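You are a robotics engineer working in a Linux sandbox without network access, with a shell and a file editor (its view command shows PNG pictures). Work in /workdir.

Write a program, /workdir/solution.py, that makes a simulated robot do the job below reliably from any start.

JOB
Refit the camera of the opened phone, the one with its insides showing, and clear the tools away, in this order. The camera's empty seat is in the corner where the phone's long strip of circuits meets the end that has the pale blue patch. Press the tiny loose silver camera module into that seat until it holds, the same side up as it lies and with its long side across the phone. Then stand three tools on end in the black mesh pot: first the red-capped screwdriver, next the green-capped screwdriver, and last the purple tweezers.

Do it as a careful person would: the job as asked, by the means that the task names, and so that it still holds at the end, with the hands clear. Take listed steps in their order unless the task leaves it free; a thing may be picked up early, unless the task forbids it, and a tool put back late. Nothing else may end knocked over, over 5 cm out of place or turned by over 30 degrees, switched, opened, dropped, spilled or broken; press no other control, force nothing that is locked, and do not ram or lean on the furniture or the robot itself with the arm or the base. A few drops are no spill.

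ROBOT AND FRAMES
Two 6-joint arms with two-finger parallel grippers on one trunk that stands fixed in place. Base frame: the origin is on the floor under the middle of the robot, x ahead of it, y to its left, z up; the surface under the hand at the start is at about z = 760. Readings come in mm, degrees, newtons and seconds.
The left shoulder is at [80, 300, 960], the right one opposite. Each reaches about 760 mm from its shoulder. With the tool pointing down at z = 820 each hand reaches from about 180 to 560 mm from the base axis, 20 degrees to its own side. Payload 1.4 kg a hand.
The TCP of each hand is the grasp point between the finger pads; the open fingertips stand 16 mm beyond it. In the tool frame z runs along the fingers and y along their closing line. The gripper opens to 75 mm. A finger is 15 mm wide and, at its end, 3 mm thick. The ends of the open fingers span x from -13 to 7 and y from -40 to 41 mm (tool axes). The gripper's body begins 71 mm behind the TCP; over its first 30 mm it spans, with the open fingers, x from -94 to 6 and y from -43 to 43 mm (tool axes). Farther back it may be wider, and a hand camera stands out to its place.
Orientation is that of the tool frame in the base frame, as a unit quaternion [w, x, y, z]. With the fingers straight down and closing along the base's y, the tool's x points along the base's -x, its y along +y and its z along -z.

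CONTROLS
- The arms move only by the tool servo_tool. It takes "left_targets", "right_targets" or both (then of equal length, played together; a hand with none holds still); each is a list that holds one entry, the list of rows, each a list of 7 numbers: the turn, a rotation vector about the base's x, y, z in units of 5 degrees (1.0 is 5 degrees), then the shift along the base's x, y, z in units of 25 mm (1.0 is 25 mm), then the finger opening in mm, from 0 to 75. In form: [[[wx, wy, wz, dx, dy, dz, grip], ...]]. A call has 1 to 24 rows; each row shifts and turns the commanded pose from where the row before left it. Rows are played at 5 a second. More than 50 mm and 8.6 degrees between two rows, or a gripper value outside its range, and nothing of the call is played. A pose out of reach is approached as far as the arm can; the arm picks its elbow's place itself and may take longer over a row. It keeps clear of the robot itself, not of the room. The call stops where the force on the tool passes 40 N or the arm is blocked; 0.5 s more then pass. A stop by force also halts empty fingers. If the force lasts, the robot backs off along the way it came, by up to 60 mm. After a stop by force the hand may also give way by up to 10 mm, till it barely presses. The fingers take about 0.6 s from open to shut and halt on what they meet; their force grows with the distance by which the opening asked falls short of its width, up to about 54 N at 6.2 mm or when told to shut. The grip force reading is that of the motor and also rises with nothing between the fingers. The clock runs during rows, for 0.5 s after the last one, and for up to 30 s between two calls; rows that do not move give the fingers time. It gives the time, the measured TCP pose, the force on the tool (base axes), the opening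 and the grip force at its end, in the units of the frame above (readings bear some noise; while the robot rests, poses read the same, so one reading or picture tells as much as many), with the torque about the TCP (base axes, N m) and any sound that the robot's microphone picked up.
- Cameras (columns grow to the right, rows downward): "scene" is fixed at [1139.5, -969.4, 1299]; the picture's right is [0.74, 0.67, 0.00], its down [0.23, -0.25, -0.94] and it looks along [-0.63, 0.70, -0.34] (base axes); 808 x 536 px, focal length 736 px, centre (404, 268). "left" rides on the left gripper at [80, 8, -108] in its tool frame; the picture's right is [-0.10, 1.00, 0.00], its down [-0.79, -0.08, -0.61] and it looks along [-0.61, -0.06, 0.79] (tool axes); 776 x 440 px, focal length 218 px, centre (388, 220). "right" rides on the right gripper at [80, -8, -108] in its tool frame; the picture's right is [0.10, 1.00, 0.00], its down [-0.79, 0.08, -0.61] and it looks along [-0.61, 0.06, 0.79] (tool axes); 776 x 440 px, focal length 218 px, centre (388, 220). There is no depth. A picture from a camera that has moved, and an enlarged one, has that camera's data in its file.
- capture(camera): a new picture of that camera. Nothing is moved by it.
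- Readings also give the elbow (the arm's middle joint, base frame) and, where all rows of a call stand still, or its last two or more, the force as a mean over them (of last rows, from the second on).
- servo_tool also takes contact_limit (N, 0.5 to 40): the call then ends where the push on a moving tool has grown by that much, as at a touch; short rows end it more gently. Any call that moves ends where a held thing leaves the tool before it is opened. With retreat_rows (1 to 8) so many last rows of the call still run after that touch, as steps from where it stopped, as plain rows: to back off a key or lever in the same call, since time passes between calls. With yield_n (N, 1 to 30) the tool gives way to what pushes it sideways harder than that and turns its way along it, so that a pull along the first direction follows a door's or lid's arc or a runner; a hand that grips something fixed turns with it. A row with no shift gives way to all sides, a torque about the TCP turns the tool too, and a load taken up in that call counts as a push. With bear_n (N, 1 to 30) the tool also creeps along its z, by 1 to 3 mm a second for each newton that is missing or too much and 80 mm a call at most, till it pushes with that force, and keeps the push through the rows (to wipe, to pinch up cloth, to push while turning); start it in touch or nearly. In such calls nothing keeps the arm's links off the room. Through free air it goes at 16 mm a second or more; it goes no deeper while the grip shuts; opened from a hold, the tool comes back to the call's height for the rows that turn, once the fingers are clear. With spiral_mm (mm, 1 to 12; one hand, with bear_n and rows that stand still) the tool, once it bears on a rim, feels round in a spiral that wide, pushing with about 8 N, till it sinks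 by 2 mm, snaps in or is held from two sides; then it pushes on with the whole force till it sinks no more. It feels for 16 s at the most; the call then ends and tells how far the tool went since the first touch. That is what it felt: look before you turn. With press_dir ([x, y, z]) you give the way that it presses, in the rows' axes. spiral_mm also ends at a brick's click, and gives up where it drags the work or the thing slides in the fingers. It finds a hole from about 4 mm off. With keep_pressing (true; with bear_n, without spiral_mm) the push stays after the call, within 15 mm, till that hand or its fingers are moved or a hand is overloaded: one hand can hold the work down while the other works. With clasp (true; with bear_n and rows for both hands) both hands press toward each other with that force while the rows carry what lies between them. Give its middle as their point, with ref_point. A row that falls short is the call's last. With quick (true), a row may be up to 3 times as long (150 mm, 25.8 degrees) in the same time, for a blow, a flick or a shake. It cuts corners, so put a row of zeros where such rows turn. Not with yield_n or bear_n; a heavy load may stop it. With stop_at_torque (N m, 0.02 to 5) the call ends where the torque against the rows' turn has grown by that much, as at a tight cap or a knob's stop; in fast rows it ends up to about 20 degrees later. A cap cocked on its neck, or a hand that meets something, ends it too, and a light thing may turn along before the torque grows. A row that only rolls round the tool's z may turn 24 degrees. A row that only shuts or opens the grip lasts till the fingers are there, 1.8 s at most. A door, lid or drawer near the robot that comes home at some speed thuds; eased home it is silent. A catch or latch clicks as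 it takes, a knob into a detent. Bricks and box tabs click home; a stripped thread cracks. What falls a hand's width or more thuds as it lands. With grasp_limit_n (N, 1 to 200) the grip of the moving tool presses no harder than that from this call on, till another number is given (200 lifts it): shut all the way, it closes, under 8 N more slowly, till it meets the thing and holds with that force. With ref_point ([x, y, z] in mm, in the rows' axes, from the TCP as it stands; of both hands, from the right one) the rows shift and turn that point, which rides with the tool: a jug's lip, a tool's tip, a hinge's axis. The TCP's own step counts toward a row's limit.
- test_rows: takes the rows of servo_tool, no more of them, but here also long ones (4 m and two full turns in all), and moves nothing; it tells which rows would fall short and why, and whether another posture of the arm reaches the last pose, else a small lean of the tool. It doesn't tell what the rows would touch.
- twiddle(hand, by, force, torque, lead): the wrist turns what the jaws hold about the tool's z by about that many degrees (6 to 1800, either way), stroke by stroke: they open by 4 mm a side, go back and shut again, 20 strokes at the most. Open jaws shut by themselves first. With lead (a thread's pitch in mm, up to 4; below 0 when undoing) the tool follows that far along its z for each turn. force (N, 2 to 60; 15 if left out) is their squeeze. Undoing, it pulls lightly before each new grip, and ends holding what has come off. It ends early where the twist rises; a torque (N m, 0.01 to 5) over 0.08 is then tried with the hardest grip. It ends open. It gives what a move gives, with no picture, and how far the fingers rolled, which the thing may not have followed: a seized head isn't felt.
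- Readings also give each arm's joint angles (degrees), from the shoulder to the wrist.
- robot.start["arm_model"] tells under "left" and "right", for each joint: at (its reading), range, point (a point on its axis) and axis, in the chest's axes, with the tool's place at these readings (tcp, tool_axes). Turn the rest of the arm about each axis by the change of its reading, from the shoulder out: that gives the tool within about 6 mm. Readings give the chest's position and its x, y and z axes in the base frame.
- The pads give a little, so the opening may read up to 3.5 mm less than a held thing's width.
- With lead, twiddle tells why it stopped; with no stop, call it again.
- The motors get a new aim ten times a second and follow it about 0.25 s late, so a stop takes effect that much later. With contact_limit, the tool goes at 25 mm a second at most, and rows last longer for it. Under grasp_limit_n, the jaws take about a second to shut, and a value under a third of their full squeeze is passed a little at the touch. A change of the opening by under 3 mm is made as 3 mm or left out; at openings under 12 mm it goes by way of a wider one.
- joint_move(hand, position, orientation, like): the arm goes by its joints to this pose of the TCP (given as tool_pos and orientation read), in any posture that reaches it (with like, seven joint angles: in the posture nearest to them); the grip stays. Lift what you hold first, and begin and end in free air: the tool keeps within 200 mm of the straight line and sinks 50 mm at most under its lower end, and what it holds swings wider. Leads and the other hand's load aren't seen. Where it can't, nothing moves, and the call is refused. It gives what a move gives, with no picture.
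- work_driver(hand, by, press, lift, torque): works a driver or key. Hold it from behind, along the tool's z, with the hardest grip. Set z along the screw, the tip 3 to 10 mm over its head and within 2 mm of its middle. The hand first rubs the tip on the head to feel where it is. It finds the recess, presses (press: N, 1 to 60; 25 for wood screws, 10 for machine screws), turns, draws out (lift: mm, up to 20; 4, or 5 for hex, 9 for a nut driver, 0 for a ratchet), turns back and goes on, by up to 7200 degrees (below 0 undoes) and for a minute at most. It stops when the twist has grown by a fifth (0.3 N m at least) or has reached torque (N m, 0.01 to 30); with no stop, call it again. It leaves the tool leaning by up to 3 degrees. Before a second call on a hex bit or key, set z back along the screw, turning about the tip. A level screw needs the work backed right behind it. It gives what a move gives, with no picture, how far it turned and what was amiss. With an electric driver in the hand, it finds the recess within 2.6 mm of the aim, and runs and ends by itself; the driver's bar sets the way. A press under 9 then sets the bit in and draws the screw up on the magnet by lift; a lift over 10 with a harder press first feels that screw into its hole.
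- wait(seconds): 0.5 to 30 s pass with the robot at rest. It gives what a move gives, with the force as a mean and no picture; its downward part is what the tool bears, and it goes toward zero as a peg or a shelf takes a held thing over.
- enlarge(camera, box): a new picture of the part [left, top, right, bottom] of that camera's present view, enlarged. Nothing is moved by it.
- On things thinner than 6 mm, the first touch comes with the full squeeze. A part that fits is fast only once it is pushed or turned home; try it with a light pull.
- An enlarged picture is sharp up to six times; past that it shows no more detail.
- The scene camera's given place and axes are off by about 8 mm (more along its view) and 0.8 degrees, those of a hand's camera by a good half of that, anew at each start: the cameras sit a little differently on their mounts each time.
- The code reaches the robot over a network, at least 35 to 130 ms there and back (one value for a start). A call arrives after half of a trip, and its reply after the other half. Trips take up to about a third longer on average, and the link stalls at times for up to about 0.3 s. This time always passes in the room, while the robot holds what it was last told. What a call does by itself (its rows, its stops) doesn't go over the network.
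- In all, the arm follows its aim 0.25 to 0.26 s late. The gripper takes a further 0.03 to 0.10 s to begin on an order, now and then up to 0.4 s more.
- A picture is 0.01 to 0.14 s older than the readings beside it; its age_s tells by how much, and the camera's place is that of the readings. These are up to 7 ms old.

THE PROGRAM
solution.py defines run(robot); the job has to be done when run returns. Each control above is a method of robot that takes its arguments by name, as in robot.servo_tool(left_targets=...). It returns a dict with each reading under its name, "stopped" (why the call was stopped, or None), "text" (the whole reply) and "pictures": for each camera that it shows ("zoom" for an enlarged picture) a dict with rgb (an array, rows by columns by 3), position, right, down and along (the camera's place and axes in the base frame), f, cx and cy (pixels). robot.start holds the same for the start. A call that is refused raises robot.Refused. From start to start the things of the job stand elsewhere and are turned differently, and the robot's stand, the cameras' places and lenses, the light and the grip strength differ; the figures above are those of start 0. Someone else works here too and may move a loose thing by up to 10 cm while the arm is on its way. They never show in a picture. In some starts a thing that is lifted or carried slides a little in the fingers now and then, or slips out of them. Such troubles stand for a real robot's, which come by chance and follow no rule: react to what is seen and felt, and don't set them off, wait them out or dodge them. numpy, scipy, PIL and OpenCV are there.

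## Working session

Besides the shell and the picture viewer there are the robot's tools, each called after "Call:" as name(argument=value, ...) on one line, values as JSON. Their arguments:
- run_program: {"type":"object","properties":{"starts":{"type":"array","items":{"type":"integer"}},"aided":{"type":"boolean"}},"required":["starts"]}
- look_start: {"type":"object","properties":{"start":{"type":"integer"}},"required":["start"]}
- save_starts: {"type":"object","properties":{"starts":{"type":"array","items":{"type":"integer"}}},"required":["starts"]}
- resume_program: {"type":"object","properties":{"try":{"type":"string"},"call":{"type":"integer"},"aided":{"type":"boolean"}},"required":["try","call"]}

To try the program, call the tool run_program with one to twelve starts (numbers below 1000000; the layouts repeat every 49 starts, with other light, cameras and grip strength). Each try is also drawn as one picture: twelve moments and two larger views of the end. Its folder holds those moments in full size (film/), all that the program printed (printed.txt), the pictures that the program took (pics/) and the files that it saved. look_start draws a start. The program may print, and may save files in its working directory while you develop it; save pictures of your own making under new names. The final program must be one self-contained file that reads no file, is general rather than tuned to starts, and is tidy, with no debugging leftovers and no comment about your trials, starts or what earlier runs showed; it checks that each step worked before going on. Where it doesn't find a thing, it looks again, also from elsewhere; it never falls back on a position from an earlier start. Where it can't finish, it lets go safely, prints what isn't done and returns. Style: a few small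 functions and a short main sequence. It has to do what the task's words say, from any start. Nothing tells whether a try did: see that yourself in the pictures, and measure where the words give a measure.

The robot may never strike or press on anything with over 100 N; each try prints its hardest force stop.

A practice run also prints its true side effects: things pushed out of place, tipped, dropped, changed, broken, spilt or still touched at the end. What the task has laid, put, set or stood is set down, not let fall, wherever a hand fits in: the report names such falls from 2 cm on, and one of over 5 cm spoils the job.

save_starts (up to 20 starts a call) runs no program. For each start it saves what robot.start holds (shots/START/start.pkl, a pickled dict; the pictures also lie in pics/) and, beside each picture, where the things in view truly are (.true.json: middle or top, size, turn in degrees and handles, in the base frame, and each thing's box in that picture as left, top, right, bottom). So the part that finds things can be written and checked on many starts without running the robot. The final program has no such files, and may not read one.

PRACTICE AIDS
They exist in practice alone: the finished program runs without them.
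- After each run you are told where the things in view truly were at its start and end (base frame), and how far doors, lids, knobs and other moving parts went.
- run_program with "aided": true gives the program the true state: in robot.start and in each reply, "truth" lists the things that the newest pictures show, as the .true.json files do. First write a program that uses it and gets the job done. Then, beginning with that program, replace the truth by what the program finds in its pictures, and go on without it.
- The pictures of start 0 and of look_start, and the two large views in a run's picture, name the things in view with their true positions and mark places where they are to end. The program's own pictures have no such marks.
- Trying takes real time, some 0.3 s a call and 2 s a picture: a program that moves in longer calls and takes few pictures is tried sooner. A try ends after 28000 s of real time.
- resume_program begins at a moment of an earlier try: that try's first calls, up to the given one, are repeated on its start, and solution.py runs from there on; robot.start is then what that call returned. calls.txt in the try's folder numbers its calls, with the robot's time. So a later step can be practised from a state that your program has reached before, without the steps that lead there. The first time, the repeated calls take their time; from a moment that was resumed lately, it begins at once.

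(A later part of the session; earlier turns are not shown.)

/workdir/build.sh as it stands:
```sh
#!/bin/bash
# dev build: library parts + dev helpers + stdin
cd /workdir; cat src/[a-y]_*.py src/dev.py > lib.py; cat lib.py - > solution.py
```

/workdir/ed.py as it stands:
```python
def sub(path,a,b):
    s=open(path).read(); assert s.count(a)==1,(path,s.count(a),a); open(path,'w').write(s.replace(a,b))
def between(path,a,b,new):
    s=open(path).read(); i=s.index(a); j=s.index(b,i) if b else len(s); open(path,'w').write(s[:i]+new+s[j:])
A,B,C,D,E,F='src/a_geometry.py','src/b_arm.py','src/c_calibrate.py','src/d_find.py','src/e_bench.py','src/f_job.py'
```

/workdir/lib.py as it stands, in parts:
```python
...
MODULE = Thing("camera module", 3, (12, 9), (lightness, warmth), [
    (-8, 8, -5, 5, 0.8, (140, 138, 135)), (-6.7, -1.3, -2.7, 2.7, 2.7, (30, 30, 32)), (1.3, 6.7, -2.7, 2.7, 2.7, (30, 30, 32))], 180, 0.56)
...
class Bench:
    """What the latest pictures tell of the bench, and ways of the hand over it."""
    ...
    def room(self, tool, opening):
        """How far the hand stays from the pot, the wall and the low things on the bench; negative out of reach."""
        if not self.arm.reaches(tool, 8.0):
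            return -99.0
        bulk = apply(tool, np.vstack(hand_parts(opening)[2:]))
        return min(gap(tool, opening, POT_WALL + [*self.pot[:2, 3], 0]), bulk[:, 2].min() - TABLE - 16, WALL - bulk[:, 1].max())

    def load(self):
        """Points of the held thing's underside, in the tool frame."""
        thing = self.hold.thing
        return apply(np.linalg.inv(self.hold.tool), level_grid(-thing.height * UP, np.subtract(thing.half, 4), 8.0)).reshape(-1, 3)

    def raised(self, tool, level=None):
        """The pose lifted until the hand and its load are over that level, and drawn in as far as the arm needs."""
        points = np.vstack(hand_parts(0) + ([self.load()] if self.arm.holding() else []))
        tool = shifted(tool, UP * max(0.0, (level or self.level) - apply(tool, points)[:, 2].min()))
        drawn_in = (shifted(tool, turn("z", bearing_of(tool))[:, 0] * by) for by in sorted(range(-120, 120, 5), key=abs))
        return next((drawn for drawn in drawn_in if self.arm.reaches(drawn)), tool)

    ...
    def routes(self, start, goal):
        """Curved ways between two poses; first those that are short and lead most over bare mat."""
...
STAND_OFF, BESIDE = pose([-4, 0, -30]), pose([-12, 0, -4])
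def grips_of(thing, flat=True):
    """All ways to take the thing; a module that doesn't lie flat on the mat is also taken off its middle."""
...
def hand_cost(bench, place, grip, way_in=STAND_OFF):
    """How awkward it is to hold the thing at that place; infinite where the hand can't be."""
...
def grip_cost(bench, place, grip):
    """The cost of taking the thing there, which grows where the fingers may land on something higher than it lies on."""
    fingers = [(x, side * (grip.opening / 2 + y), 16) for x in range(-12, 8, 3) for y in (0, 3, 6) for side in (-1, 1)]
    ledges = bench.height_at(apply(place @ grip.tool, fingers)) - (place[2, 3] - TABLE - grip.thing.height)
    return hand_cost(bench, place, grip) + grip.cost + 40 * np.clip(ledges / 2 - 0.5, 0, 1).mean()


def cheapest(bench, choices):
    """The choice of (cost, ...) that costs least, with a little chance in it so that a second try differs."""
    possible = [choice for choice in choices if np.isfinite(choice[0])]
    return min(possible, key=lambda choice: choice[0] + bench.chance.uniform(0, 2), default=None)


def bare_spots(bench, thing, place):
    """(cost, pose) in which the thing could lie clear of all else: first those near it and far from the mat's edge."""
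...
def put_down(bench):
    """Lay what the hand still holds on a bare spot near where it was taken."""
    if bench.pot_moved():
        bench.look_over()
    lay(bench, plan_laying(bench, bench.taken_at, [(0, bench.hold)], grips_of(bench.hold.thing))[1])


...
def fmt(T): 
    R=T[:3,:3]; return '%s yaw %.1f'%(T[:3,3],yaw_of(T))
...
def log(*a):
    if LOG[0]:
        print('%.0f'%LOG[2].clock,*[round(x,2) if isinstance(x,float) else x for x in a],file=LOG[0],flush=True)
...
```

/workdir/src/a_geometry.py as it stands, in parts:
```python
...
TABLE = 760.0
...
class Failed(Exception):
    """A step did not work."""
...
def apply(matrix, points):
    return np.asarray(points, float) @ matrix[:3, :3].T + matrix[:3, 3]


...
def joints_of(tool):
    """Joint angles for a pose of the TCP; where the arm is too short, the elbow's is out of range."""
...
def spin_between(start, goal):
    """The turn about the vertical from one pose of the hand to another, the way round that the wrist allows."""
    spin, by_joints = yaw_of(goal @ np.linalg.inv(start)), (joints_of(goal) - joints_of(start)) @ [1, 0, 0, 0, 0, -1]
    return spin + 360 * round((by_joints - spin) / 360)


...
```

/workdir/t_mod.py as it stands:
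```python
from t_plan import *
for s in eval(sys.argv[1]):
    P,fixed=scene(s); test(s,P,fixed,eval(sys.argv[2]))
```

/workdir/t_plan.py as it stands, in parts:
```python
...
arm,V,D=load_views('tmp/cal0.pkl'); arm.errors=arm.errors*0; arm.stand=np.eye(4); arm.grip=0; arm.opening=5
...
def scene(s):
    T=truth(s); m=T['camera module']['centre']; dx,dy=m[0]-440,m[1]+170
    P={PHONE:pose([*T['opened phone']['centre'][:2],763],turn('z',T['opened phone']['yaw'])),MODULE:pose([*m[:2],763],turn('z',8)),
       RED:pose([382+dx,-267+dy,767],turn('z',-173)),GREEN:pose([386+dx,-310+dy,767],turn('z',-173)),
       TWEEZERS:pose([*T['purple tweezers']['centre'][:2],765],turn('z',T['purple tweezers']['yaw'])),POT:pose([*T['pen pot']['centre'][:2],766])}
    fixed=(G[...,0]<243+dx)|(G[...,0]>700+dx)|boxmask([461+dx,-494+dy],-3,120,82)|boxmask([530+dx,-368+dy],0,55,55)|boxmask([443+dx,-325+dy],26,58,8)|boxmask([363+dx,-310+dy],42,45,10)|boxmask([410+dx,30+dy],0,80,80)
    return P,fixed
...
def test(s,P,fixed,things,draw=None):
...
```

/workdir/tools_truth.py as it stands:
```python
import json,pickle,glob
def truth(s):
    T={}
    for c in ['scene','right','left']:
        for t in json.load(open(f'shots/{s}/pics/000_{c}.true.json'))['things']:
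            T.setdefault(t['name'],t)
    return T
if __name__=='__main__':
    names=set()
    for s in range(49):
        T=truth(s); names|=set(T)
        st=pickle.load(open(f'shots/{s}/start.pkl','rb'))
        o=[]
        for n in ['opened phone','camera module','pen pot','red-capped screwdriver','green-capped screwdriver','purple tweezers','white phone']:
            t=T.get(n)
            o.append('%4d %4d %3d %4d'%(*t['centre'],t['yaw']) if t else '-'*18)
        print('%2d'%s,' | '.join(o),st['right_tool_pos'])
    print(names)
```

```bash
cd /workdir && python - <<'E'
from ed import *
between(E,'def plan_laying(bench','', '''def turning_cost(grip, place, goal):
    """The cost of the hand's turn on a low carry, during which its body sweeps far over the bench."""
    return (spin_between(place @ grip.tool, goal @ grip.tool) / 45) ** 2 if grip.thing is MODULE else 0.0


def plan_laying(bench, place, first, onward):
    """One of the first (cost, grip), and a bare spot near the place from which an onward (grip, goal) can be had."""
    thing, choices = first[0][1].thing, []
    for far, spot in bare_spots(bench, thing, place):
        later = far + min(hand_cost(bench, spot, grip) + grip.cost + turning_cost(grip, spot, goal) for grip, goal in onward)
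        if np.isfinite(later):
            choice = cheapest(bench, [(cost + hand_cost(bench, spot, grip) + later, grip, spot) for cost, grip in first])
            choices += [choice] if choice else []
        if len(choices) == 60:
            break
    if not choices:
        raise Failed(f"the hand has no room to move the {thing.name}")
    return cheapest(bench, choices)[1:]


def plan(bench, thing, place, goals, flat):
    """A grip and one of the goals (cost, pose), and True; or, where the hand has to change its grip on the way,
    a grip and a spot to lay the thing on, and False."""
    way_in, most_pitch = (BESIDE, 10) if thing is MODULE else (STAND_OFF, 20)
    ends = [cheapest(bench, [(cost + hand_cost(bench, goal, grip, way_in) + turning_cost(grip, place, goal), grip, goal) for cost, goal in goals])
            for grip in grips_of(thing) if grip.pitch <= most_pitch]
    ends = sorted((end for end in ends if end), key=lambda end: end[0] + end[1].cost)
    if not ends:
        raise Failed(f"the hand can't bring the {thing.name} to its place")
    direct = cheapest(bench, [(cost + grip_cost(bench, place, grip), grip, goal) for cost, grip, goal in ends
                              if grip.pitch >= 0 or turning_cost(grip, place, goal) < 7])
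    if direct and flat:
        return *direct[1:], True
    first = [(cost + bench.chance.uniform(0, 2 if flat else 8), grip) for grip in grips_of(thing, flat)
             if np.isfinite(cost := grip_cost(bench, place, grip))]
    first.sort(key=lambda choice: choice[0])
    log("plan", thing.name, "first", [(round(c), g.along, g.width) for c, g in first[:8]])  #D
    return *plan_laying(bench, place, first[:30], [end[1:] for end in ends[:4]]), False
''')
E
./build.sh </dev/null
(for k in 0 1; do OMP_NUM_THREADS=1 python t_mod.py "range($k,49,2)" "[(MODULE,0)]" > tmp/plan$k.txt 2>&1 & done; wait); cat tmp/plan[0-1].txt | sort -n | sed 's/L15\/15\/15\/15/ /g' | paste - -
```

```text
0 D(a0 w16 p0 c13) s-134	1 D(a0 w16 p-10 c15) s-53
2 R(a0 w16 p-20 c15) s0D(a0 w16 p0 c0) s-60	3 R(a0 w10 p36 c16) s-80D(a0 w10 p0 c0)L15/16/25/25s3
4 D(a0 w16 p-20 c11) s-64	5 D(a0 w16 p-20 c6) s-11
6 D(a0 w16 p-10 c2) s-1	7 D(a0 w16 p0 c1) s38
8 D(a0 w16 p0 c0) s4	9 D(a0 w16 p0 c5) s-44
10 R(a0 w16 p-20 c14) s40D(a0 w10 p0 c1) s-43	11 D(a0 w16 p-10 c2) s-98
12 R(a0 w10 p36 c19) s-0D(a0 w16 p0 c0) s12	13 D(a0 w16 p0 c0) s-99
14 D(a0 w16 p-10 c14) s-14	15 D(a0 w16 p0 c0)L15/20/39/39s83
16 D(a0 w16 p-10 c4) s2	17 D(a0 w16 p0 c12)L15/17/25/25s-1
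18 D(a0 w16 p0 c12) s-84	19 R(a0 w10 p36 c10) s-80D(a0 w10 p0 c0) s-27
20 D(a0 w16 p0 c0) s-99	21 R(a0 w16 p-20 c9) s-20D(a0 w10 p0 c0)L27/18/27/15s9
22 R(a0 w10 p36 c18) s-80D(a0 w10 p0 c0) s-14	23 D(a0 w16 p0 c10) s-181
24 D(a0 w16 p0 c0) s-17	25 D(a0 w16 p0 c2) s-4
26 D(a0 w16 p0 c0) s-24	27 D(a0 w16 p-20 c6) s63
28 R(a0 w16 p-20 c7) s40D(a0 w10 p0 c0) s44	29 D(a0 w16 p-20 c8) s52
30 D(a0 w16 p-10 c13) s-68	31 D(a0 w16 p-20 c16)L15/16/25/25s65
32 R(a0 w10 p36 c20) s-80D(a0 w10 p0 c0) s-12	33 D(a0 w16 p-20 c14) s-102
34 D(a0 w16 p0 c1) s-90	35 D(a0 w16 p10 c14) s-78
36 D(a0 w16 p-10 c12) s59	37 R(a0 w16 p-20 c13) s20D(a0 w16 p0 c0) s-38
38 D(a0 w16 p0 c0) s73	39 R(a0 w16 p-20 c14) s40D(a0 w10 p0 c1) s43
40 D(a0 w16 p0 c0) s-69	41 D(a0 w16 p-10 c16) s8
42 D(a0 w16 p10 c2)L15/17/25/25s-10	43 D(a0 w16 p-10 c3) s-17
44 R(a0 w10 p36 c22) s80D(a0 w10 p0 c0) s1	45 D(a0 w16 p0 c8) s75
46 D(a0 w16 p-20 c18) s-1	47 D(a0 w16 p10 c8) s79
48 D(a0 w16 p0 c1) s57	
```

```bash
cd /workdir && python - <<'E'
from ed import *
sub(F,"grips_of(bench.hold.thing))[1])","[(grip, bench.taken_at) for grip in grips_of(bench.hold.thing)])[1])")
E
./build.sh </dev/null
cat > t_carry.py <<'E'
from t_plan import *
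import t_plan,copy
orig=Bench.carry
def carry(self,goal):
    ch=copy.deepcopy(self.chance); T=self.arm.T
    orig(self,goal)
    if max(p[2,3] for p in self.arm.path)<T[2,3]+60: return
    keep=self.chance; self.chance=ch
    up, over = (self.raised(tool, TABLE + 15) for tool in (T, goal))
    print(' up',fmt(up),'room %.1f'%self.room(up,12),'over',fmt(over),'room %.1f'%self.room(over,12),'pot',self.pot[:2,3], 'joints',joints_of(up).round(),joints_of(over).round())
    for rank,route in enumerate(self.routes(up,over)):
        if rank<3 or rank%30==0:
            sw=np.array([apply(t,self.load()) for t in route])
            print('  ',rank,'potdist',np.linalg.norm(sw[..., :2] - self.pot[:2, 3], axis=-1).min(1)[::3].round().astype(int),np.array([self.room(t,12) for t in route[::2]]).round().astype(int))
    self.chance=keep
Bench.carry=carry
for s in eval(sys.argv[1]):
    P,fixed=scene(s); test(s,P,fixed,eval(sys.argv[2]))
E
(for k in 0 1; do OMP_NUM_THREADS=1 python t_carry.py "range($k,49,2)" "[(RED,40),(GREEN,-40),(TWEEZERS,0)]" > tmp/plan$k.txt 2>&1 & done; wait); cat tmp/plan[0-1].txt | grep -B0 -A7 '^ up' | cut -c1-200 | head -70
```

```text
 up [ 615.5  -267.19  792.47] yaw 177.0 room 14.3 over [ 557.23 -258.66  792.47] yaw -103.0 room 31.2 pot [ 649. -185.] joints [ 4. 51. 79. 14. 94.  6.] [ -2.  55.  68.  49.  55. -77.]
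   0 potdist [76 63 42 17  2 20 44 55 65] [14 14 10  8  9 12 12 10  8  9 15 22 31]
   1 potdist [76 46  3 21 29 37 46 55 65] [14 12 14 18 11  7  5  5  6  8 15 22 31]
   2 potdist [76 73 66 57 49 45 20 11 65] [14 14 14 11  7  4  3  4  5 15 25 29 31]
   30 potdist [76 39  9  3 29 55 78 77 65] [14  5  5 15 23 30 35 37 38 39 39 38 31]
   60 potdist [76 62 43 21  4 13 40 52 65] [14 14 12 14 19 24 27 28 27 24 25 28 31]
6 D(a-30 w9 p10 c2) | D(a-30 w9 p0 c0) | R(a-30 w15 p36 c22)L152/152/152/152s80D(a-30 w15 p0 c0)
8 D(a-30 w9 p0 c0) | D(a-30 w9 p0 c0) | R(a22 w15 p36 c9)L25/19/25/15s40D(a-30 w15 p0 c0)
--
 up [ 590.84 -246.8   792.4 ] yaw -162.0 room 37.6 over [ 464.41 -211.4   792.4 ] yaw -82.0 room 28.4 pot [ 566. -127.] joints [  5.  60.  57.  43.  86. -12.] [ 10.  41.  92.  46.  70. -88.]
   0 potdist [114  71  34   2  19  52  84  97 104] [38 12  1 -6 -4  1  4  7 13 23 25 26 28]
   1 potdist [114  54   4  43  60  74  87  97 104] [38 14 -4 -3 -5 -1  5 12 20 22 25 26 28]
   2 potdist [114  80  61  52  50  52  29  50 104] [38 13  7  2 -2 -1  3  7 11 20 23 21 28]
   30 potdist [114  84  52  19   2  36  70  88 104] [38 19 14  2  0  3  5  5  6 13 21 23 28]
   60 potdist [114  97  74  43   8  23  64  86 104] [38 27 17 15  6  5  9 10  9 13 21 24 28]
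21 D(a-30 w9 p0 c0) | D(a-30 w9 p0 c0) | R(a-30 w15 p20 c5)L152/152/152/152s80D(a-30 w15 p0 c0)
23 R(a22 w9 p0 c0)L25/25/25/25s0D(a-30 w9 p0 c1) | D(a-30 w9 p0 c7) | R(a22 w15 p36 c19)L25/25/25/25s20D(a-30 w15 p0 c0)
--
 up [ 360.16 -269.68  791.  ] yaw -173.0 room 26.7 over [423.16 -92.68 791.  ] yaw -173.0 room 21.3 pot [ 511. -188.] joints [  6.  29. 113.  37.  90.  -1.] [28. 51. 75. 54. 90. 21.]
   0 potdist [92 71 47 16  3 38 69 91 97] [27  8 -1 -7 -8 -7 -7 -6 -7 -1  9 19 21]
   1 potdist [92 71 47 16  3 38 69 91 97] [27  8 -1 -7 -8 -7 -7 -6 -7 -1  9 19 21]
   2 potdist [92 71 47 16  3 38 69 91 97] [27  8 -1 -7 -8 -7 -7 -6 -7 -1  9 19 21]
   30 potdist [92 50 21  2  5 27 50 74 97] [ 27  -1  -7  -4 -10 -10 -10  -9 -10  -7  -1   6  21]
   60 potdist [92 75 58 44 32 37 54 76 97] [27 22 15  8  1 -5 -7 -7 -7 -7 -1  7 21]
31 R(a22 w9 p0 c0)L113/113/113/113s0D(a-30 w9 p0 c0) | D(a-30 w9 p0 c0) | R(a22 w15 p36 c9)L25/25/25/25s-0D(a-30 w15 p0 c0)
33 R(a22 w9 p0 c0)L25/22/25/25s-20D(a-30 w9 p0 c0) | D(a-30 w9 p0 c0) | R(a22 w15 p36 c11)L25/23/25/15s20D(a-30 w15 p0 c0)
```

Call:
run_program(starts=[255,268,245,260,273,284,289,248,267,287,290,249])

```text
start 255: the program ran to its end; ended at 656 s after 466 calls; force stops 0; side effects: none; picture: runs/031_start255/film.png
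truly, at the start (base frame, mm): opened phone middle [402.0, -142.0, 763.0], turned -85.0 degrees; red-capped screwdriver middle [428.0, -267.0, 766.0], turned 87.0 degrees; pen pot middle [568.0, -186.0, 809.0], turned 127.0 degrees; green-capped screwdriver middle [432.0, -310.0, 766.0], turned 87.0 degrees; purple tweezers middle [410.0, -370.0, 764.0], turned -166.0 degrees; steel pry card middle [413.0, -310.0, 760.0], turned -138.0 degrees; purple tweezers leg middle [414.0, -372.0, 764.0], turned to -0.0 degrees (shut 0.0, open 1.0); green swivel cap middle [493.0, -302.0, 770.0], turned to -2.9 degrees (shut 0.0, open 360.0); red swivel cap middle [489.0, -259.0, 770.0], turned to -2.9 degrees (shut 0.0, open 360.0); heating plate switch middle [413.0, -418.0, 780.0], turned to -11.0 degrees (shut -11.0, open 11.0); steel tweezers leg middle [498.0, -329.0, 763.0], turned to -0.0 degrees (shut 0.0, open 1.0); steel tweezers middle [493.0, -325.0, 763.0], turned -154.0 degrees; camera module middle [490.0, -170.0, 761.0], turned -82.0 degrees; tape roll middle [566.0, -370.0, 770.0], turned -160.0 degrees; bubble wrap middle [582.0, -366.0, 761.0], its own corners [[533.0, -314.0, 761.0], [527.0, -410.0, 761.0], [630.0, -418.0, 761.0], [637.0, -322.0, 761.0]], 100% lying open; screen heating plate middle [511.0, -494.0, 771.0], turned -93.0 degrees
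truly, at the end (base frame, mm): opened phone middle [402.0, -142.0, 763.0], turned -85.0 degrees; red-capped screwdriver middle [572.0, -171.0, 818.0], turned 14.0 degrees; pen pot middle [567.0, -186.0, 809.0], turned 126.0 degrees; green-capped screwdriver middle [591.0, -199.0, 822.0], turned 3.0 degrees; purple tweezers middle [569.0, -184.0, 816.0], turned 171.0 degrees; steel pry card middle [413.0, -310.0, 760.0], turned -138.0 degrees; heating plate switch middle [413.0, -418.0, 780.0], turned to -11.0 degrees (shut -11.0, open 11.0); steel tweezers leg middle [498.0, -329.0, 763.0], turned to -0.0 degrees (shut 0.0, open 1.0); steel tweezers middle [493.0, -325.0, 763.0], turned -154.0 degrees; green swivel cap middle [598.0, -205.0, 884.0], turned to -8.2 degrees (shut 0.0, open 360.0); purple tweezers leg middle [570.0, -187.0, 818.0], turned to -0.0 degrees (shut 0.0, open 1.0); red swivel cap middle [584.0, -150.0, 876.0], turned to 4.7 degrees (shut 0.0, open 360.0); white phone middle [456.0, 79.0, 765.0], turned -85.0 degrees; yellowed phone case middle [456.0, 79.0, 765.0], turned -85.0 degrees; tape roll middle [566.0, -370.0, 770.0], turned -160.0 degrees; bubble wrap middle [582.0, -366.0, 761.0], its own corners [[533.0, -314.0, 761.0], [527.0, -410.0, 761.0], [630.0, -418.0, 761.0], [637.0, -322.0, 761.0]], 100% lying open
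truly, parts that move: purple tweezers leg turns from 0 (shut) to 1 (open) degrees: -0 at the start, -0 to -0 on the way, -0 at the end; green swivel cap turns from 0 (shut) to 360 (open) degrees: -2.9 at the start, -8.2 to -2.9 on the way, -8.2 at the end; red swivel cap turns from 0 (shut) to 360 (open) degrees: -2.9 at the start, -3 to 5.4 on the way, 4.7 at the end; heating plate switch turns from -11 (shut) to 11 (open) degrees: -11 at the start, -11 to -11 on the way, -11 at the end; steel tweezers leg turns from 0 (shut) to 1 (open) degrees: -0 at the start, -0 to -0 on the way, -0 at the end; heating plate dial turns from 0 (shut) to 240 (open) degrees: 0 at the start, 0 to 0 on the way, 0 at the end; white phone side key slides from 0 (shut) to 1 (open) mm: -0 at the start, -0 to -0 on the way, -0 at the end; cracked black phone side key slides from 0 (shut) to 1 (open) mm: -0 at the start, -0 to -0 on the way, -0 at the end
stopped in row 1 (right hand): the held thing left the tool
stopped in row 6 (right hand): the held thing left the tool
the purple tweezers is not where it should be
The job is done.

start 268: the program ran to its end; ended at 698 s after 487 calls; force stops 0; side effects: none; picture: runs/031_start268/film.png
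truly, at the start (base frame, mm): opened phone middle [414.0, -142.0, 763.0], turned -83.0 degrees; red-capped screwdriver middle [428.0, -267.0, 766.0], turned 87.0 degrees; pen pot middle [578.0, -200.0, 809.0], turned 71.0 degrees; green-capped screwdriver middle [432.0, -310.0, 766.0], turned 87.0 degrees; purple tweezers middle [553.0, -313.0, 766.0], turned 39.0 degrees; steel pry card middle [413.0, -310.0, 760.0], turned -138.0 degrees; green swivel cap middle [493.0, -302.0, 770.0], turned to -2.9 degrees (shut 0.0, open 360.0); red swivel cap middle [489.0, -259.0, 770.0], turned to -2.9 degrees (shut 0.0, open 360.0); heating plate switch middle [413.0, -418.0, 780.0], turned to -11.0 degrees (shut -11.0, open 11.0); steel tweezers leg middle [498.0, -329.0, 763.0], turned to -0.0 degrees (shut 0.0, open 1.0); steel tweezers middle [493.0, -325.0, 763.0], turned -154.0 degrees; purple tweezers leg middle [549.0, -313.0, 766.0], turned to -0.0 degrees (shut 0.0, open 1.0); camera module middle [490.0, -170.0, 761.0], turned -82.0 degrees; tape roll middle [566.0, -370.0, 770.0], turned -160.0 degrees; bubble wrap middle [582.0, -366.0, 761.0], its own corners [[533.0, -314.0, 761.0], [527.0, -410.0, 761.0], [631.0, -418.0, 761.0], [637.0, -322.0, 761.0]], 100% lying open; screen heating plate middle [511.0, -494.0, 771.0], turned -93.0 degrees
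truly, at the end (base frame, mm): opened phone middle [414.0, -142.0, 763.0], turned -83.0 degrees; red-capped screwdriver middle [582.0, -204.0, 813.0], turned -92.0 degrees; pen pot middle [578.0, -200.0, 809.0], turned 71.0 degrees; green-capped screwdriver middle [572.0, -210.0, 813.0], turned 54.0 degrees; purple tweezers middle [575.0, -196.0, 819.0], turned 169.0 degrees; steel pry card middle [413.0, -310.0, 760.0], turned -138.0 degrees; heating plate switch middle [413.0, -418.0, 780.0], turned to -11.0 degrees (shut -11.0, open 11.0); steel tweezers leg middle [498.0, -329.0, 763.0], turned to -0.0 degrees (shut 0.0, open 1.0); steel tweezers middle [493.0, -325.0, 763.0], turned -154.0 degrees; green swivel cap middle [603.0, -227.0, 865.0], turned to 0.7 degrees (shut 0.0, open 360.0); purple tweezers leg middle [577.0, -199.0, 821.0], turned to -0.0 degrees (shut 0.0, open 1.0); white phone middle [456.0, 79.0, 765.0], turned -85.0 degrees; yellowed phone case middle [456.0, 79.0, 765.0], turned -85.0 degrees; tape roll middle [566.0, -370.0, 770.0], turned -160.0 degrees; red swivel cap middle [609.0, -181.0, 865.0], turned to -18.4 degrees (shut 0.0, open 360.0); bubble wrap middle [582.0, -366.0, 761.0], its own corners [[533.0, -314.0, 761.0], [527.0, -410.0, 761.0], [631.0, -418.0, 761.0], [637.0, -322.0, 761.0]], 100% lying open
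truly, parts that move: green swivel cap turns from 0 (shut) to 360 (open) degrees: -2.9 at the start, -3 to 1 on the way, 0.7 at the end; red swivel cap turns from 0 (shut) to 360 (open) degrees: -2.9 at the start, -20.2 to -1.5 on the way, -18.4 at the end; heating plate switch turns from -11 (shut) to 11 (open) degrees: -11 at the start, -11 to -11 on the way, -11 at the end; steel tweezers leg turns from 0 (shut) to 1 (open) degrees: -0 at the start, -0 to -0 on the way, -0 at the end; purple tweezers leg turns from 0 (shut) to 1 (open) degrees: -0 at the start, -0 to 1.1 on the way, -0 at the end; heating plate dial turns from 0 (shut) to 240 (open) degrees: 0 at the start, 0 to 0 on the way, 0 at the end; cracked black phone side key slides from 0 (shut) to 1 (open) mm: -0 at the start, -0 to -0 on the way, -0 at the end; white phone side key slides from 0 (shut) to 1 (open) mm: -0 at the start, -0 to -0 on the way, -0 at the end
the purple tweezers is not where it should be
The job is done.

start 245: the program ran to its end; ended at 533 s after 395 calls; force stops 0; side effects: none; picture: runs/031_start245/film.png
truly, at the start (base frame, mm): opened phone middle [419.0, -161.0, 763.0], turned 144.0 degrees; red-capped screwdriver middle [478.0, -267.0, 766.0], turned 87.0 degrees; pen pot middle [624.0, -197.0, 809.0], turned 109.0 degrees; green-capped screwdriver middle [482.0, -310.0, 766.0], turned 87.0 degrees; purple tweezers middle [478.0, -373.0, 764.0], turned -171.0 degrees; steel pry card middle [463.0, -310.0, 760.0], turned -138.0 degrees; purple tweezers leg middle [481.0, -375.0, 764.0], turned to -0.0 degrees (shut 0.0, open 1.0); heating plate switch middle [463.0, -418.0, 780.0], turned to -11.0 degrees (shut -11.0, open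 11.0); green swivel cap middle [543.0, -302.0, 770.0], turned to -2.9 degrees (shut 0.0, open 360.0); red swivel cap middle [539.0, -259.0, 770.0], turned to -2.9 degrees (shut 0.0, open 360.0); steel tweezers leg middle [548.0, -329.0, 763.0], turned to -0.0 degrees (shut 0.0, open 1.0); steel tweezers middle [543.0, -325.0, 763.0], turned -154.0 degrees; camera module middle [540.0, -170.0, 761.0], turned -82.0 degrees; tape roll middle [616.0, -370.0, 770.0], turned -160.0 degrees; heating plate dial middle [464.0, -541.0, 788.0], turned to 0.0 degrees (shut 0.0, open 240.0); white phone middle [506.0, 79.0, 765.0], turned -85.0 degrees
truly, at the end (base frame, mm): opened phone middle [419.0, -161.0, 763.0], turned 144.0 degrees; red-capped screwdriver middle [638.0, -181.0, 820.0], turned 81.0 degrees; pen pot middle [624.0, -196.0, 809.0], turned 108.0 degrees; green-capped screwdriver middle [628.0, -187.0, 813.0], turned -64.0 degrees; purple tweezers middle [622.0, -195.0, 818.0], turned -170.0 degrees; steel pry card middle [463.0, -310.0, 760.0], turned -138.0 degrees; opened phone side key middle [429.0, -215.0, 764.0], slid to -0.0 (shut 0.0, open 1.0); camera module middle [464.0, -216.0, 763.0], turned 144.0 degrees; heating plate switch middle [463.0, -418.0, 780.0], turned to -11.0 degrees (shut -11.0, open 11.0); steel tweezers leg middle [548.0, -329.0, 763.0], turned to -0.0 degrees (shut 0.0, open 1.0); steel tweezers middle [543.0, -325.0, 763.0], turned -154.0 degrees; white phone middle [506.0, 79.0, 765.0], turned -85.0 degrees; yellowed phone case middle [506.0, 79.0, 765.0], turned -85.0 degrees; purple tweezers leg middle [624.0, -198.0, 821.0], turned to -0.0 degrees (shut 0.0, open 1.0); heating plate dial middle [464.0, -541.0, 788.0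], turned to 0.0 degrees (shut 0.0, open 240.0); tape roll middle [616.0, -370.0, 770.0], turned -160.0 degrees
truly, parts that move: purple tweezers leg turns from 0 (shut) to 1 (open) degrees: -0 at the start, -0 to -0 on the way, -0 at the end; heating plate switch turns from -11 (shut) to 11 (open) degrees: -11 at the start, -11 to -11 on the way, -11 at the end; green swivel cap turns from 0 (shut) to 360 (open) degrees: -2.9 at the start, -6.2 to 2.1 on the way, -2 at the end; red swivel cap turns from 0 (shut) to 360 (open) degrees: -2.9 at the start, -3.6 to 16.3 on the way, 15.5 at the end; steel tweezers leg turns from 0 (shut) to 1 (open) degrees: -0 at the start, -0 to -0 on the way, -0 at the end; heating plate dial turns from 0 (shut) to 240 (open) degrees: 0 at the start, 0 to 0 on the way, 0 at the end; opened phone side key slides from 0 (shut) to 1 (open) mm: -0 at the start, -0 to -0 on the way, -0 at the end; cracked black phone side key slides from 0 (shut) to 1 (open) mm: -0 at the start, -0 to -0 on the way, -0 at the end
The job is done.

start 260: the program ran to its end; ended at 612 s after 432 calls; force stops 0; side effects: none; picture: runs/031_start260/film.png
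truly, at the start (base frame, mm): opened phone middle [373.0, -187.0, 763.0], turned -179.0 degrees; red-capped screwdriver middle [428.0, -267.0, 766.0], turned 87.0 degrees; pen pot middle [598.0, -196.0, 809.0], turned -165.0 degrees; green-capped screwdriver middle [432.0, -310.0, 766.0], turned 87.0 degrees; purple tweezers middle [553.0, -313.0, 766.0], turned 39.0 degrees; steel pry card middle [413.0, -310.0, 760.0], turned -138.0 degrees; green swivel cap middle [493.0, -302.0, 770.0], turned to -2.9 degrees (shut 0.0, open 360.0); red swivel cap middle [489.0, -259.0, 770.0], turned to -2.9 degrees (shut 0.0, open 360.0); heating plate switch middle [413.0, -418.0, 780.0], turned to -11.0 degrees (shut -11.0, open 11.0); steel tweezers leg middle [498.0, -329.0, 763.0], turned to -0.0 degrees (shut 0.0, open 1.0); steel tweezers middle [493.0, -325.0, 763.0], turned -154.0 degrees; purple tweezers leg middle [549.0, -313.0, 766.0], turned to -0.0 degrees (shut 0.0, open 1.0); camera module middle [490.0, -170.0, 761.0], turned -82.0 degrees; tape roll middle [566.0, -370.0, 770.0], turned -160.0 degrees; bubble wrap middle [582.0, -366.0, 761.0], its own corners [[533.0, -314.0, 761.0], [527.0, -410.0, 761.0], [631.0, -418.0, 761.0], [637.0, -322.0, 761.0]], 100% lying open; screen heating plate middle [511.0, -494.0, 771.0], turned -93.0 degrees
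truly, at the end (base frame, mm): opened phone middle [373.0, -187.0, 763.0], turned -179.0 degrees; red-capped screwdriver middle [610.0, -184.0, 819.0], turned 65.0 degrees; pen pot middle [598.0, -196.0, 809.0], turned -165.0 degrees; green-capped screwdriver middle [600.0, -192.0, 813.0], turned 66.0 degrees; purple tweezers middle [593.0, -191.0, 818.0], turned -156.0 degrees; steel pry card middle [413.0, -310.0, 760.0], turned -138.0 degrees; heating plate switch middle [413.0, -418.0, 780.0], turned to -11.0 degrees (shut -11.0, open 11.0); camera module middle [442.0, -205.0, 763.0], turned 2.0 degrees; steel tweezers leg middle [498.0, -329.0, 763.0], turned to -0.0 degrees (shut 0.0, open 1.0); steel tweezers middle [493.0, -325.0, 763.0], turned -154.0 degrees; white phone middle [456.0, 79.0, 765.0], turned -85.0 degrees; yellowed phone case middle [456.0, 79.0, 765.0], turned -85.0 degrees; purple tweezers leg middle [595.0, -193.0, 821.0], turned to -0.0 degrees (shut 0.0, open 1.0); tape roll middle [566.0, -370.0, 770.0], turned -160.0 degrees; green swivel cap middle [630.0, -211.0, 864.0], turned to -25.7 degrees (shut 0.0, open 360.0); red swivel cap middle [626.0, -168.0, 877.0], turned to 2.9 degrees (shut 0.0, open 360.0)
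truly, parts that move: green swivel cap turns from 0 (shut) to 360 (open) degrees: -2.9 at the start, -25.7 to -2.9 on the way, -25.7 at the end; red swivel cap turns from 0 (shut) to 360 (open) degrees: -2.9 at the start, -2.9 to 2.9 on the way, 2.9 at the end; heating plate switch turns from -11 (shut) to 11 (open) degrees: -11 at the start, -11 to -11 on the way, -11 at the end; steel tweezers leg turns from 0 (shut) to 1 (open) degrees: -0 at the start, -0 to -0 on the way, -0 at the end; purple tweezers leg turns from 0 (shut) to 1 (open) degrees: -0 at the start, -0 to 1.1 on the way, -0 at the end; heating plate dial turns from 0 (shut) to 240 (open) degrees: 0 at the start, 0 to 0 on the way, 0 at the end; cracked black phone side key slides from 0 (shut) to 1 (open) mm: -0 at the start, -0 to -0 on the way, -0 at the end; opened phone side key slides from 0 (shut) to 1 (open) mm: -0 at the start, -0 to -0 on the way, -0 at the end
the purple tweezers is not where it should be
The job is done.

start 273: the program ran to its end; ended at 511 s after 359 calls; force stops 0; side effects: none; picture: runs/031_start273/film.png
truly, at the start (base frame, mm): opened phone middle [388.0, -145.0, 763.0], turned -178.0 degrees; red-capped screwdriver middle [428.0, -267.0, 766.0], turned 87.0 degrees; pen pot middle [580.0, -191.0, 809.0], turned -88.0 degrees; green-capped screwdriver middle [432.0, -310.0, 766.0], turned 87.0 degrees; purple tweezers middle [411.0, -377.0, 764.0], turned 180.0 degrees; steel pry card middle [413.0, -310.0, 760.0], turned -138.0 degrees; purple tweezers leg middle [413.0, -380.0, 764.0], turned to -0.0 degrees (shut 0.0, open 1.0); green swivel cap middle [493.0, -302.0, 770.0], turned to -2.9 degrees (shut 0.0, open 360.0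); red swivel cap middle [489.0, -259.0, 770.0], turned to -2.9 degrees (shut 0.0, open 360.0); heating plate switch middle [413.0, -418.0, 780.0], turned to -11.0 degrees (shut -11.0, open 11.0); steel tweezers leg middle [498.0, -329.0, 763.0], turned to -0.0 degrees (shut 0.0, open 1.0); steel tweezers middle [493.0, -325.0, 763.0], turned -154.0 degrees; camera module middle [490.0, -170.0, 761.0], turned -82.0 degrees; tape roll middle [566.0, -370.0, 770.0], turned -160.0 degrees; bubble wrap middle [582.0, -366.0, 761.0], its own corners [[533.0, -314.0, 761.0], [527.0, -410.0, 761.0], [630.0, -418.0, 761.0], [637.0, -322.0, 761.0]], 100% lying open; screen heating plate middle [511.0, -494.0, 771.0], turned -93.0 degrees
truly, at the end (base frame, mm): opened phone middle [388.0, -145.0, 763.0], turned -178.0 degrees; red-capped screwdriver middle [591.0, -174.0, 820.0], turned 62.0 degrees; pen pot middle [581.0, -191.0, 809.0], turned -88.0 degrees; green-capped screwdriver middle [583.0, -190.0, 813.0], turned 18.0 degrees; purple tweezers middle [599.0, -182.0, 824.0], turned -135.0 degrees; steel pry card middle [412.0, -310.0, 760.0], turned -138.0 degrees; heating plate switch middle [413.0, -418.0, 780.0], turned to -11.0 degrees (shut -11.0, open 11.0); steel tweezers leg middle [498.0, -329.0, 763.0], turned to -0.0 degrees (shut 0.0, open 1.0); steel tweezers middle [493.0, -325.0, 763.0], turned -154.0 degrees; opened phone side key middle [430.0, -181.0, 764.0], slid to -0.0 (shut 0.0, open 1.0); camera module middle [457.0, -161.0, 763.0], turned 1.0 degrees; green swivel cap middle [612.0, -210.0, 864.0], turned to -24.6 degrees (shut 0.0, open 360.0); white phone middle [456.0, 79.0, 765.0], turned -85.0 degrees; yellowed phone case middle [456.0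, 79.0, 765.0], turned -85.0 degrees; tape roll middle [566.0, -370.0, 770.0], turned -160.0 degrees; red swivel cap middle [599.0, -156.0, 879.0], turned to 12.2 degrees (shut 0.0, open 360.0)
truly, parts that move: purple tweezers leg turns from 0 (shut) to 1 (open) degrees: -0 at the start, -0 to -0 on the way, -0 at the end; green swivel cap turns from 0 (shut) to 360 (open) degrees: -2.9 at the start, -24.9 to -2.9 on the way, -24.6 at the end; red swivel cap turns from 0 (shut) to 360 (open) degrees: -2.9 at the start, -4.2 to 12.2 on the way, 12.2 at the end; heating plate switch turns from -11 (shut) to 11 (open) degrees: -11 at the start, -11 to -11 on the way, -11 at the end; steel tweezers leg turns from 0 (shut) to 1 (open) degrees: -0 at the start, -0 to -0 on the way, -0 at the end; heating plate dial turns from 0 (shut) to 240 (open) degrees: 0 at the start, 0 to 0 on the way, 0 at the end; cracked black phone side key slides from 0 (shut) to 1 (open) mm: -0 at the start, -0 to -0 on the way, -0 at the end; opened phone side key slides from 0 (shut) to 1 (open) mm: -0 at the start, -0 to -0 on the way, -0 at the end
The job is done.

start 284: the program ran to its end; ended at 728 s after 522 calls; force stops 0; side effects: none; picture: runs/031_start284/film.png
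truly, at the start (base frame, mm): opened phone middle [372.0, -134.0, 763.0], turned -179.0 degrees; red-capped screwdriver middle [428.0, -267.0, 766.0], turned 87.0 degrees; pen pot middle [561.0, -194.0, 809.0], turned 91.0 degrees; green-capped screwdriver middle [432.0, -310.0, 766.0], turned 87.0 degrees; purple tweezers middle [553.0, -313.0, 766.0], turned 39.0 degrees; steel pry card middle [413.0, -310.0, 760.0], turned -138.0 degrees; green swivel cap middle [493.0, -302.0, 770.0], turned to -2.9 degrees (shut 0.0, open 360.0); red swivel cap middle [489.0, -259.0, 770.0], turned to -2.9 degrees (shut 0.0, open 360.0); heating plate switch middle [413.0, -418.0, 780.0], turned to -11.0 degrees (shut -11.0, open 11.0); steel tweezers leg middle [498.0, -329.0, 763.0], turned to -0.0 degrees (shut 0.0, open 1.0); steel tweezers middle [493.0, -325.0, 763.0], turned -154.0 degrees; purple tweezers leg middle [549.0, -313.0, 766.0], turned to -0.0 degrees (shut 0.0, open 1.0); camera module middle [490.0, -170.0, 761.0], turned -82.0 degrees; tape roll middle [566.0, -370.0, 770.0], turned -160.0 degrees; bubble wrap middle [582.0, -366.0, 761.0], its own corners [[533.0, -314.0, 761.0], [527.0, -410.0, 761.0], [631.0, -418.0, 761.0], [637.0, -322.0, 761.0]], 100% lying open; screen heating plate middle [511.0, -494.0, 771.0], turned -93.0 degrees
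truly, at the end (base frame, mm): opened phone middle [372.0, -134.0, 763.0], turned -179.0 degrees; red-capped screwdriver middle [572.0, -175.0, 820.0], turned 42.0 degrees; pen pot middle [562.0, -194.0, 809.0], turned 91.0 degrees; green-capped screwdriver middle [560.0, -200.0, 813.0], turned 6.0 degrees; purple tweezers middle [564.0, -189.0, 816.0], turned 166.0 degrees; steel pry card middle [413.0, -310.0, 760.0], turned -138.0 degrees; heating plate switch middle [413.0, -418.0, 780.0], turned to -11.0 degrees (shut -11.0, open 11.0); steel tweezers leg middle [498.0, -329.0, 763.0], turned to -0.0 degrees (shut 0.0, open 1.0); steel tweezers middle [493.0, -325.0, 763.0], turned -154.0 degrees; green swivel cap middle [594.0, -211.0, 864.0], turned to 2.9 degrees (shut 0.0, open 360.0); purple tweezers leg middle [565.0, -192.0, 818.0], turned to -0.0 degrees (shut 0.0, open 1.0); red swivel cap middle [581.0, -160.0, 880.0], turned to -2.6 degrees (shut 0.0, open 360.0); camera module middle [441.0, -151.0, 763.0], turned 1.0 degrees; tape roll middle [567.0, -372.0, 770.0], turned -160.0 degrees; white phone middle [456.0, 79.0, 765.0], turned -85.0 degrees; yellowed phone case middle [456.0, 79.0, 765.0], turned -85.0 degrees
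truly, parts that move: green swivel cap turns from 0 (shut) to 360 (open) degrees: -2.9 at the start, -3 to 9.2 on the way, 2.9 at the end; red swivel cap turns from 0 (shut) to 360 (open) degrees: -2.9 at the start, -3.8 to -2.6 on the way, -2.6 at the end; heating plate switch turns from -11 (shut) to 11 (open) degrees: -11 at the start, -11 to -11 on the way, -11 at the end; steel tweezers leg turns from 0 (shut) to 1 (open) degrees: -0 at the start, -0 to -0 on the way, -0 at the end; purple tweezers leg turns from 0 (shut) to 1 (open) degrees: -0 at the start, -0 to 1.1 on the way, -0 at the end; heating plate dial turns from 0 (shut) to 240 (open) degrees: 0 at the start, 0 to 0 on the way, 0 at the end; cracked black phone side key slides from 0 (shut) to 1 (open) mm: -0 at the start, -0 to -0 on the way, -0 at the end; opened phone side key slides from 0 (shut) to 1 (open) mm: -0 at the start, -0 to -0 on the way, -0 at the end
the camera module has not snapped in
The job is done.

start 289: the program ran to its end; ended at 766 s after 537 calls; force stops 0; side effects: none; picture: runs/031_start289/film.png
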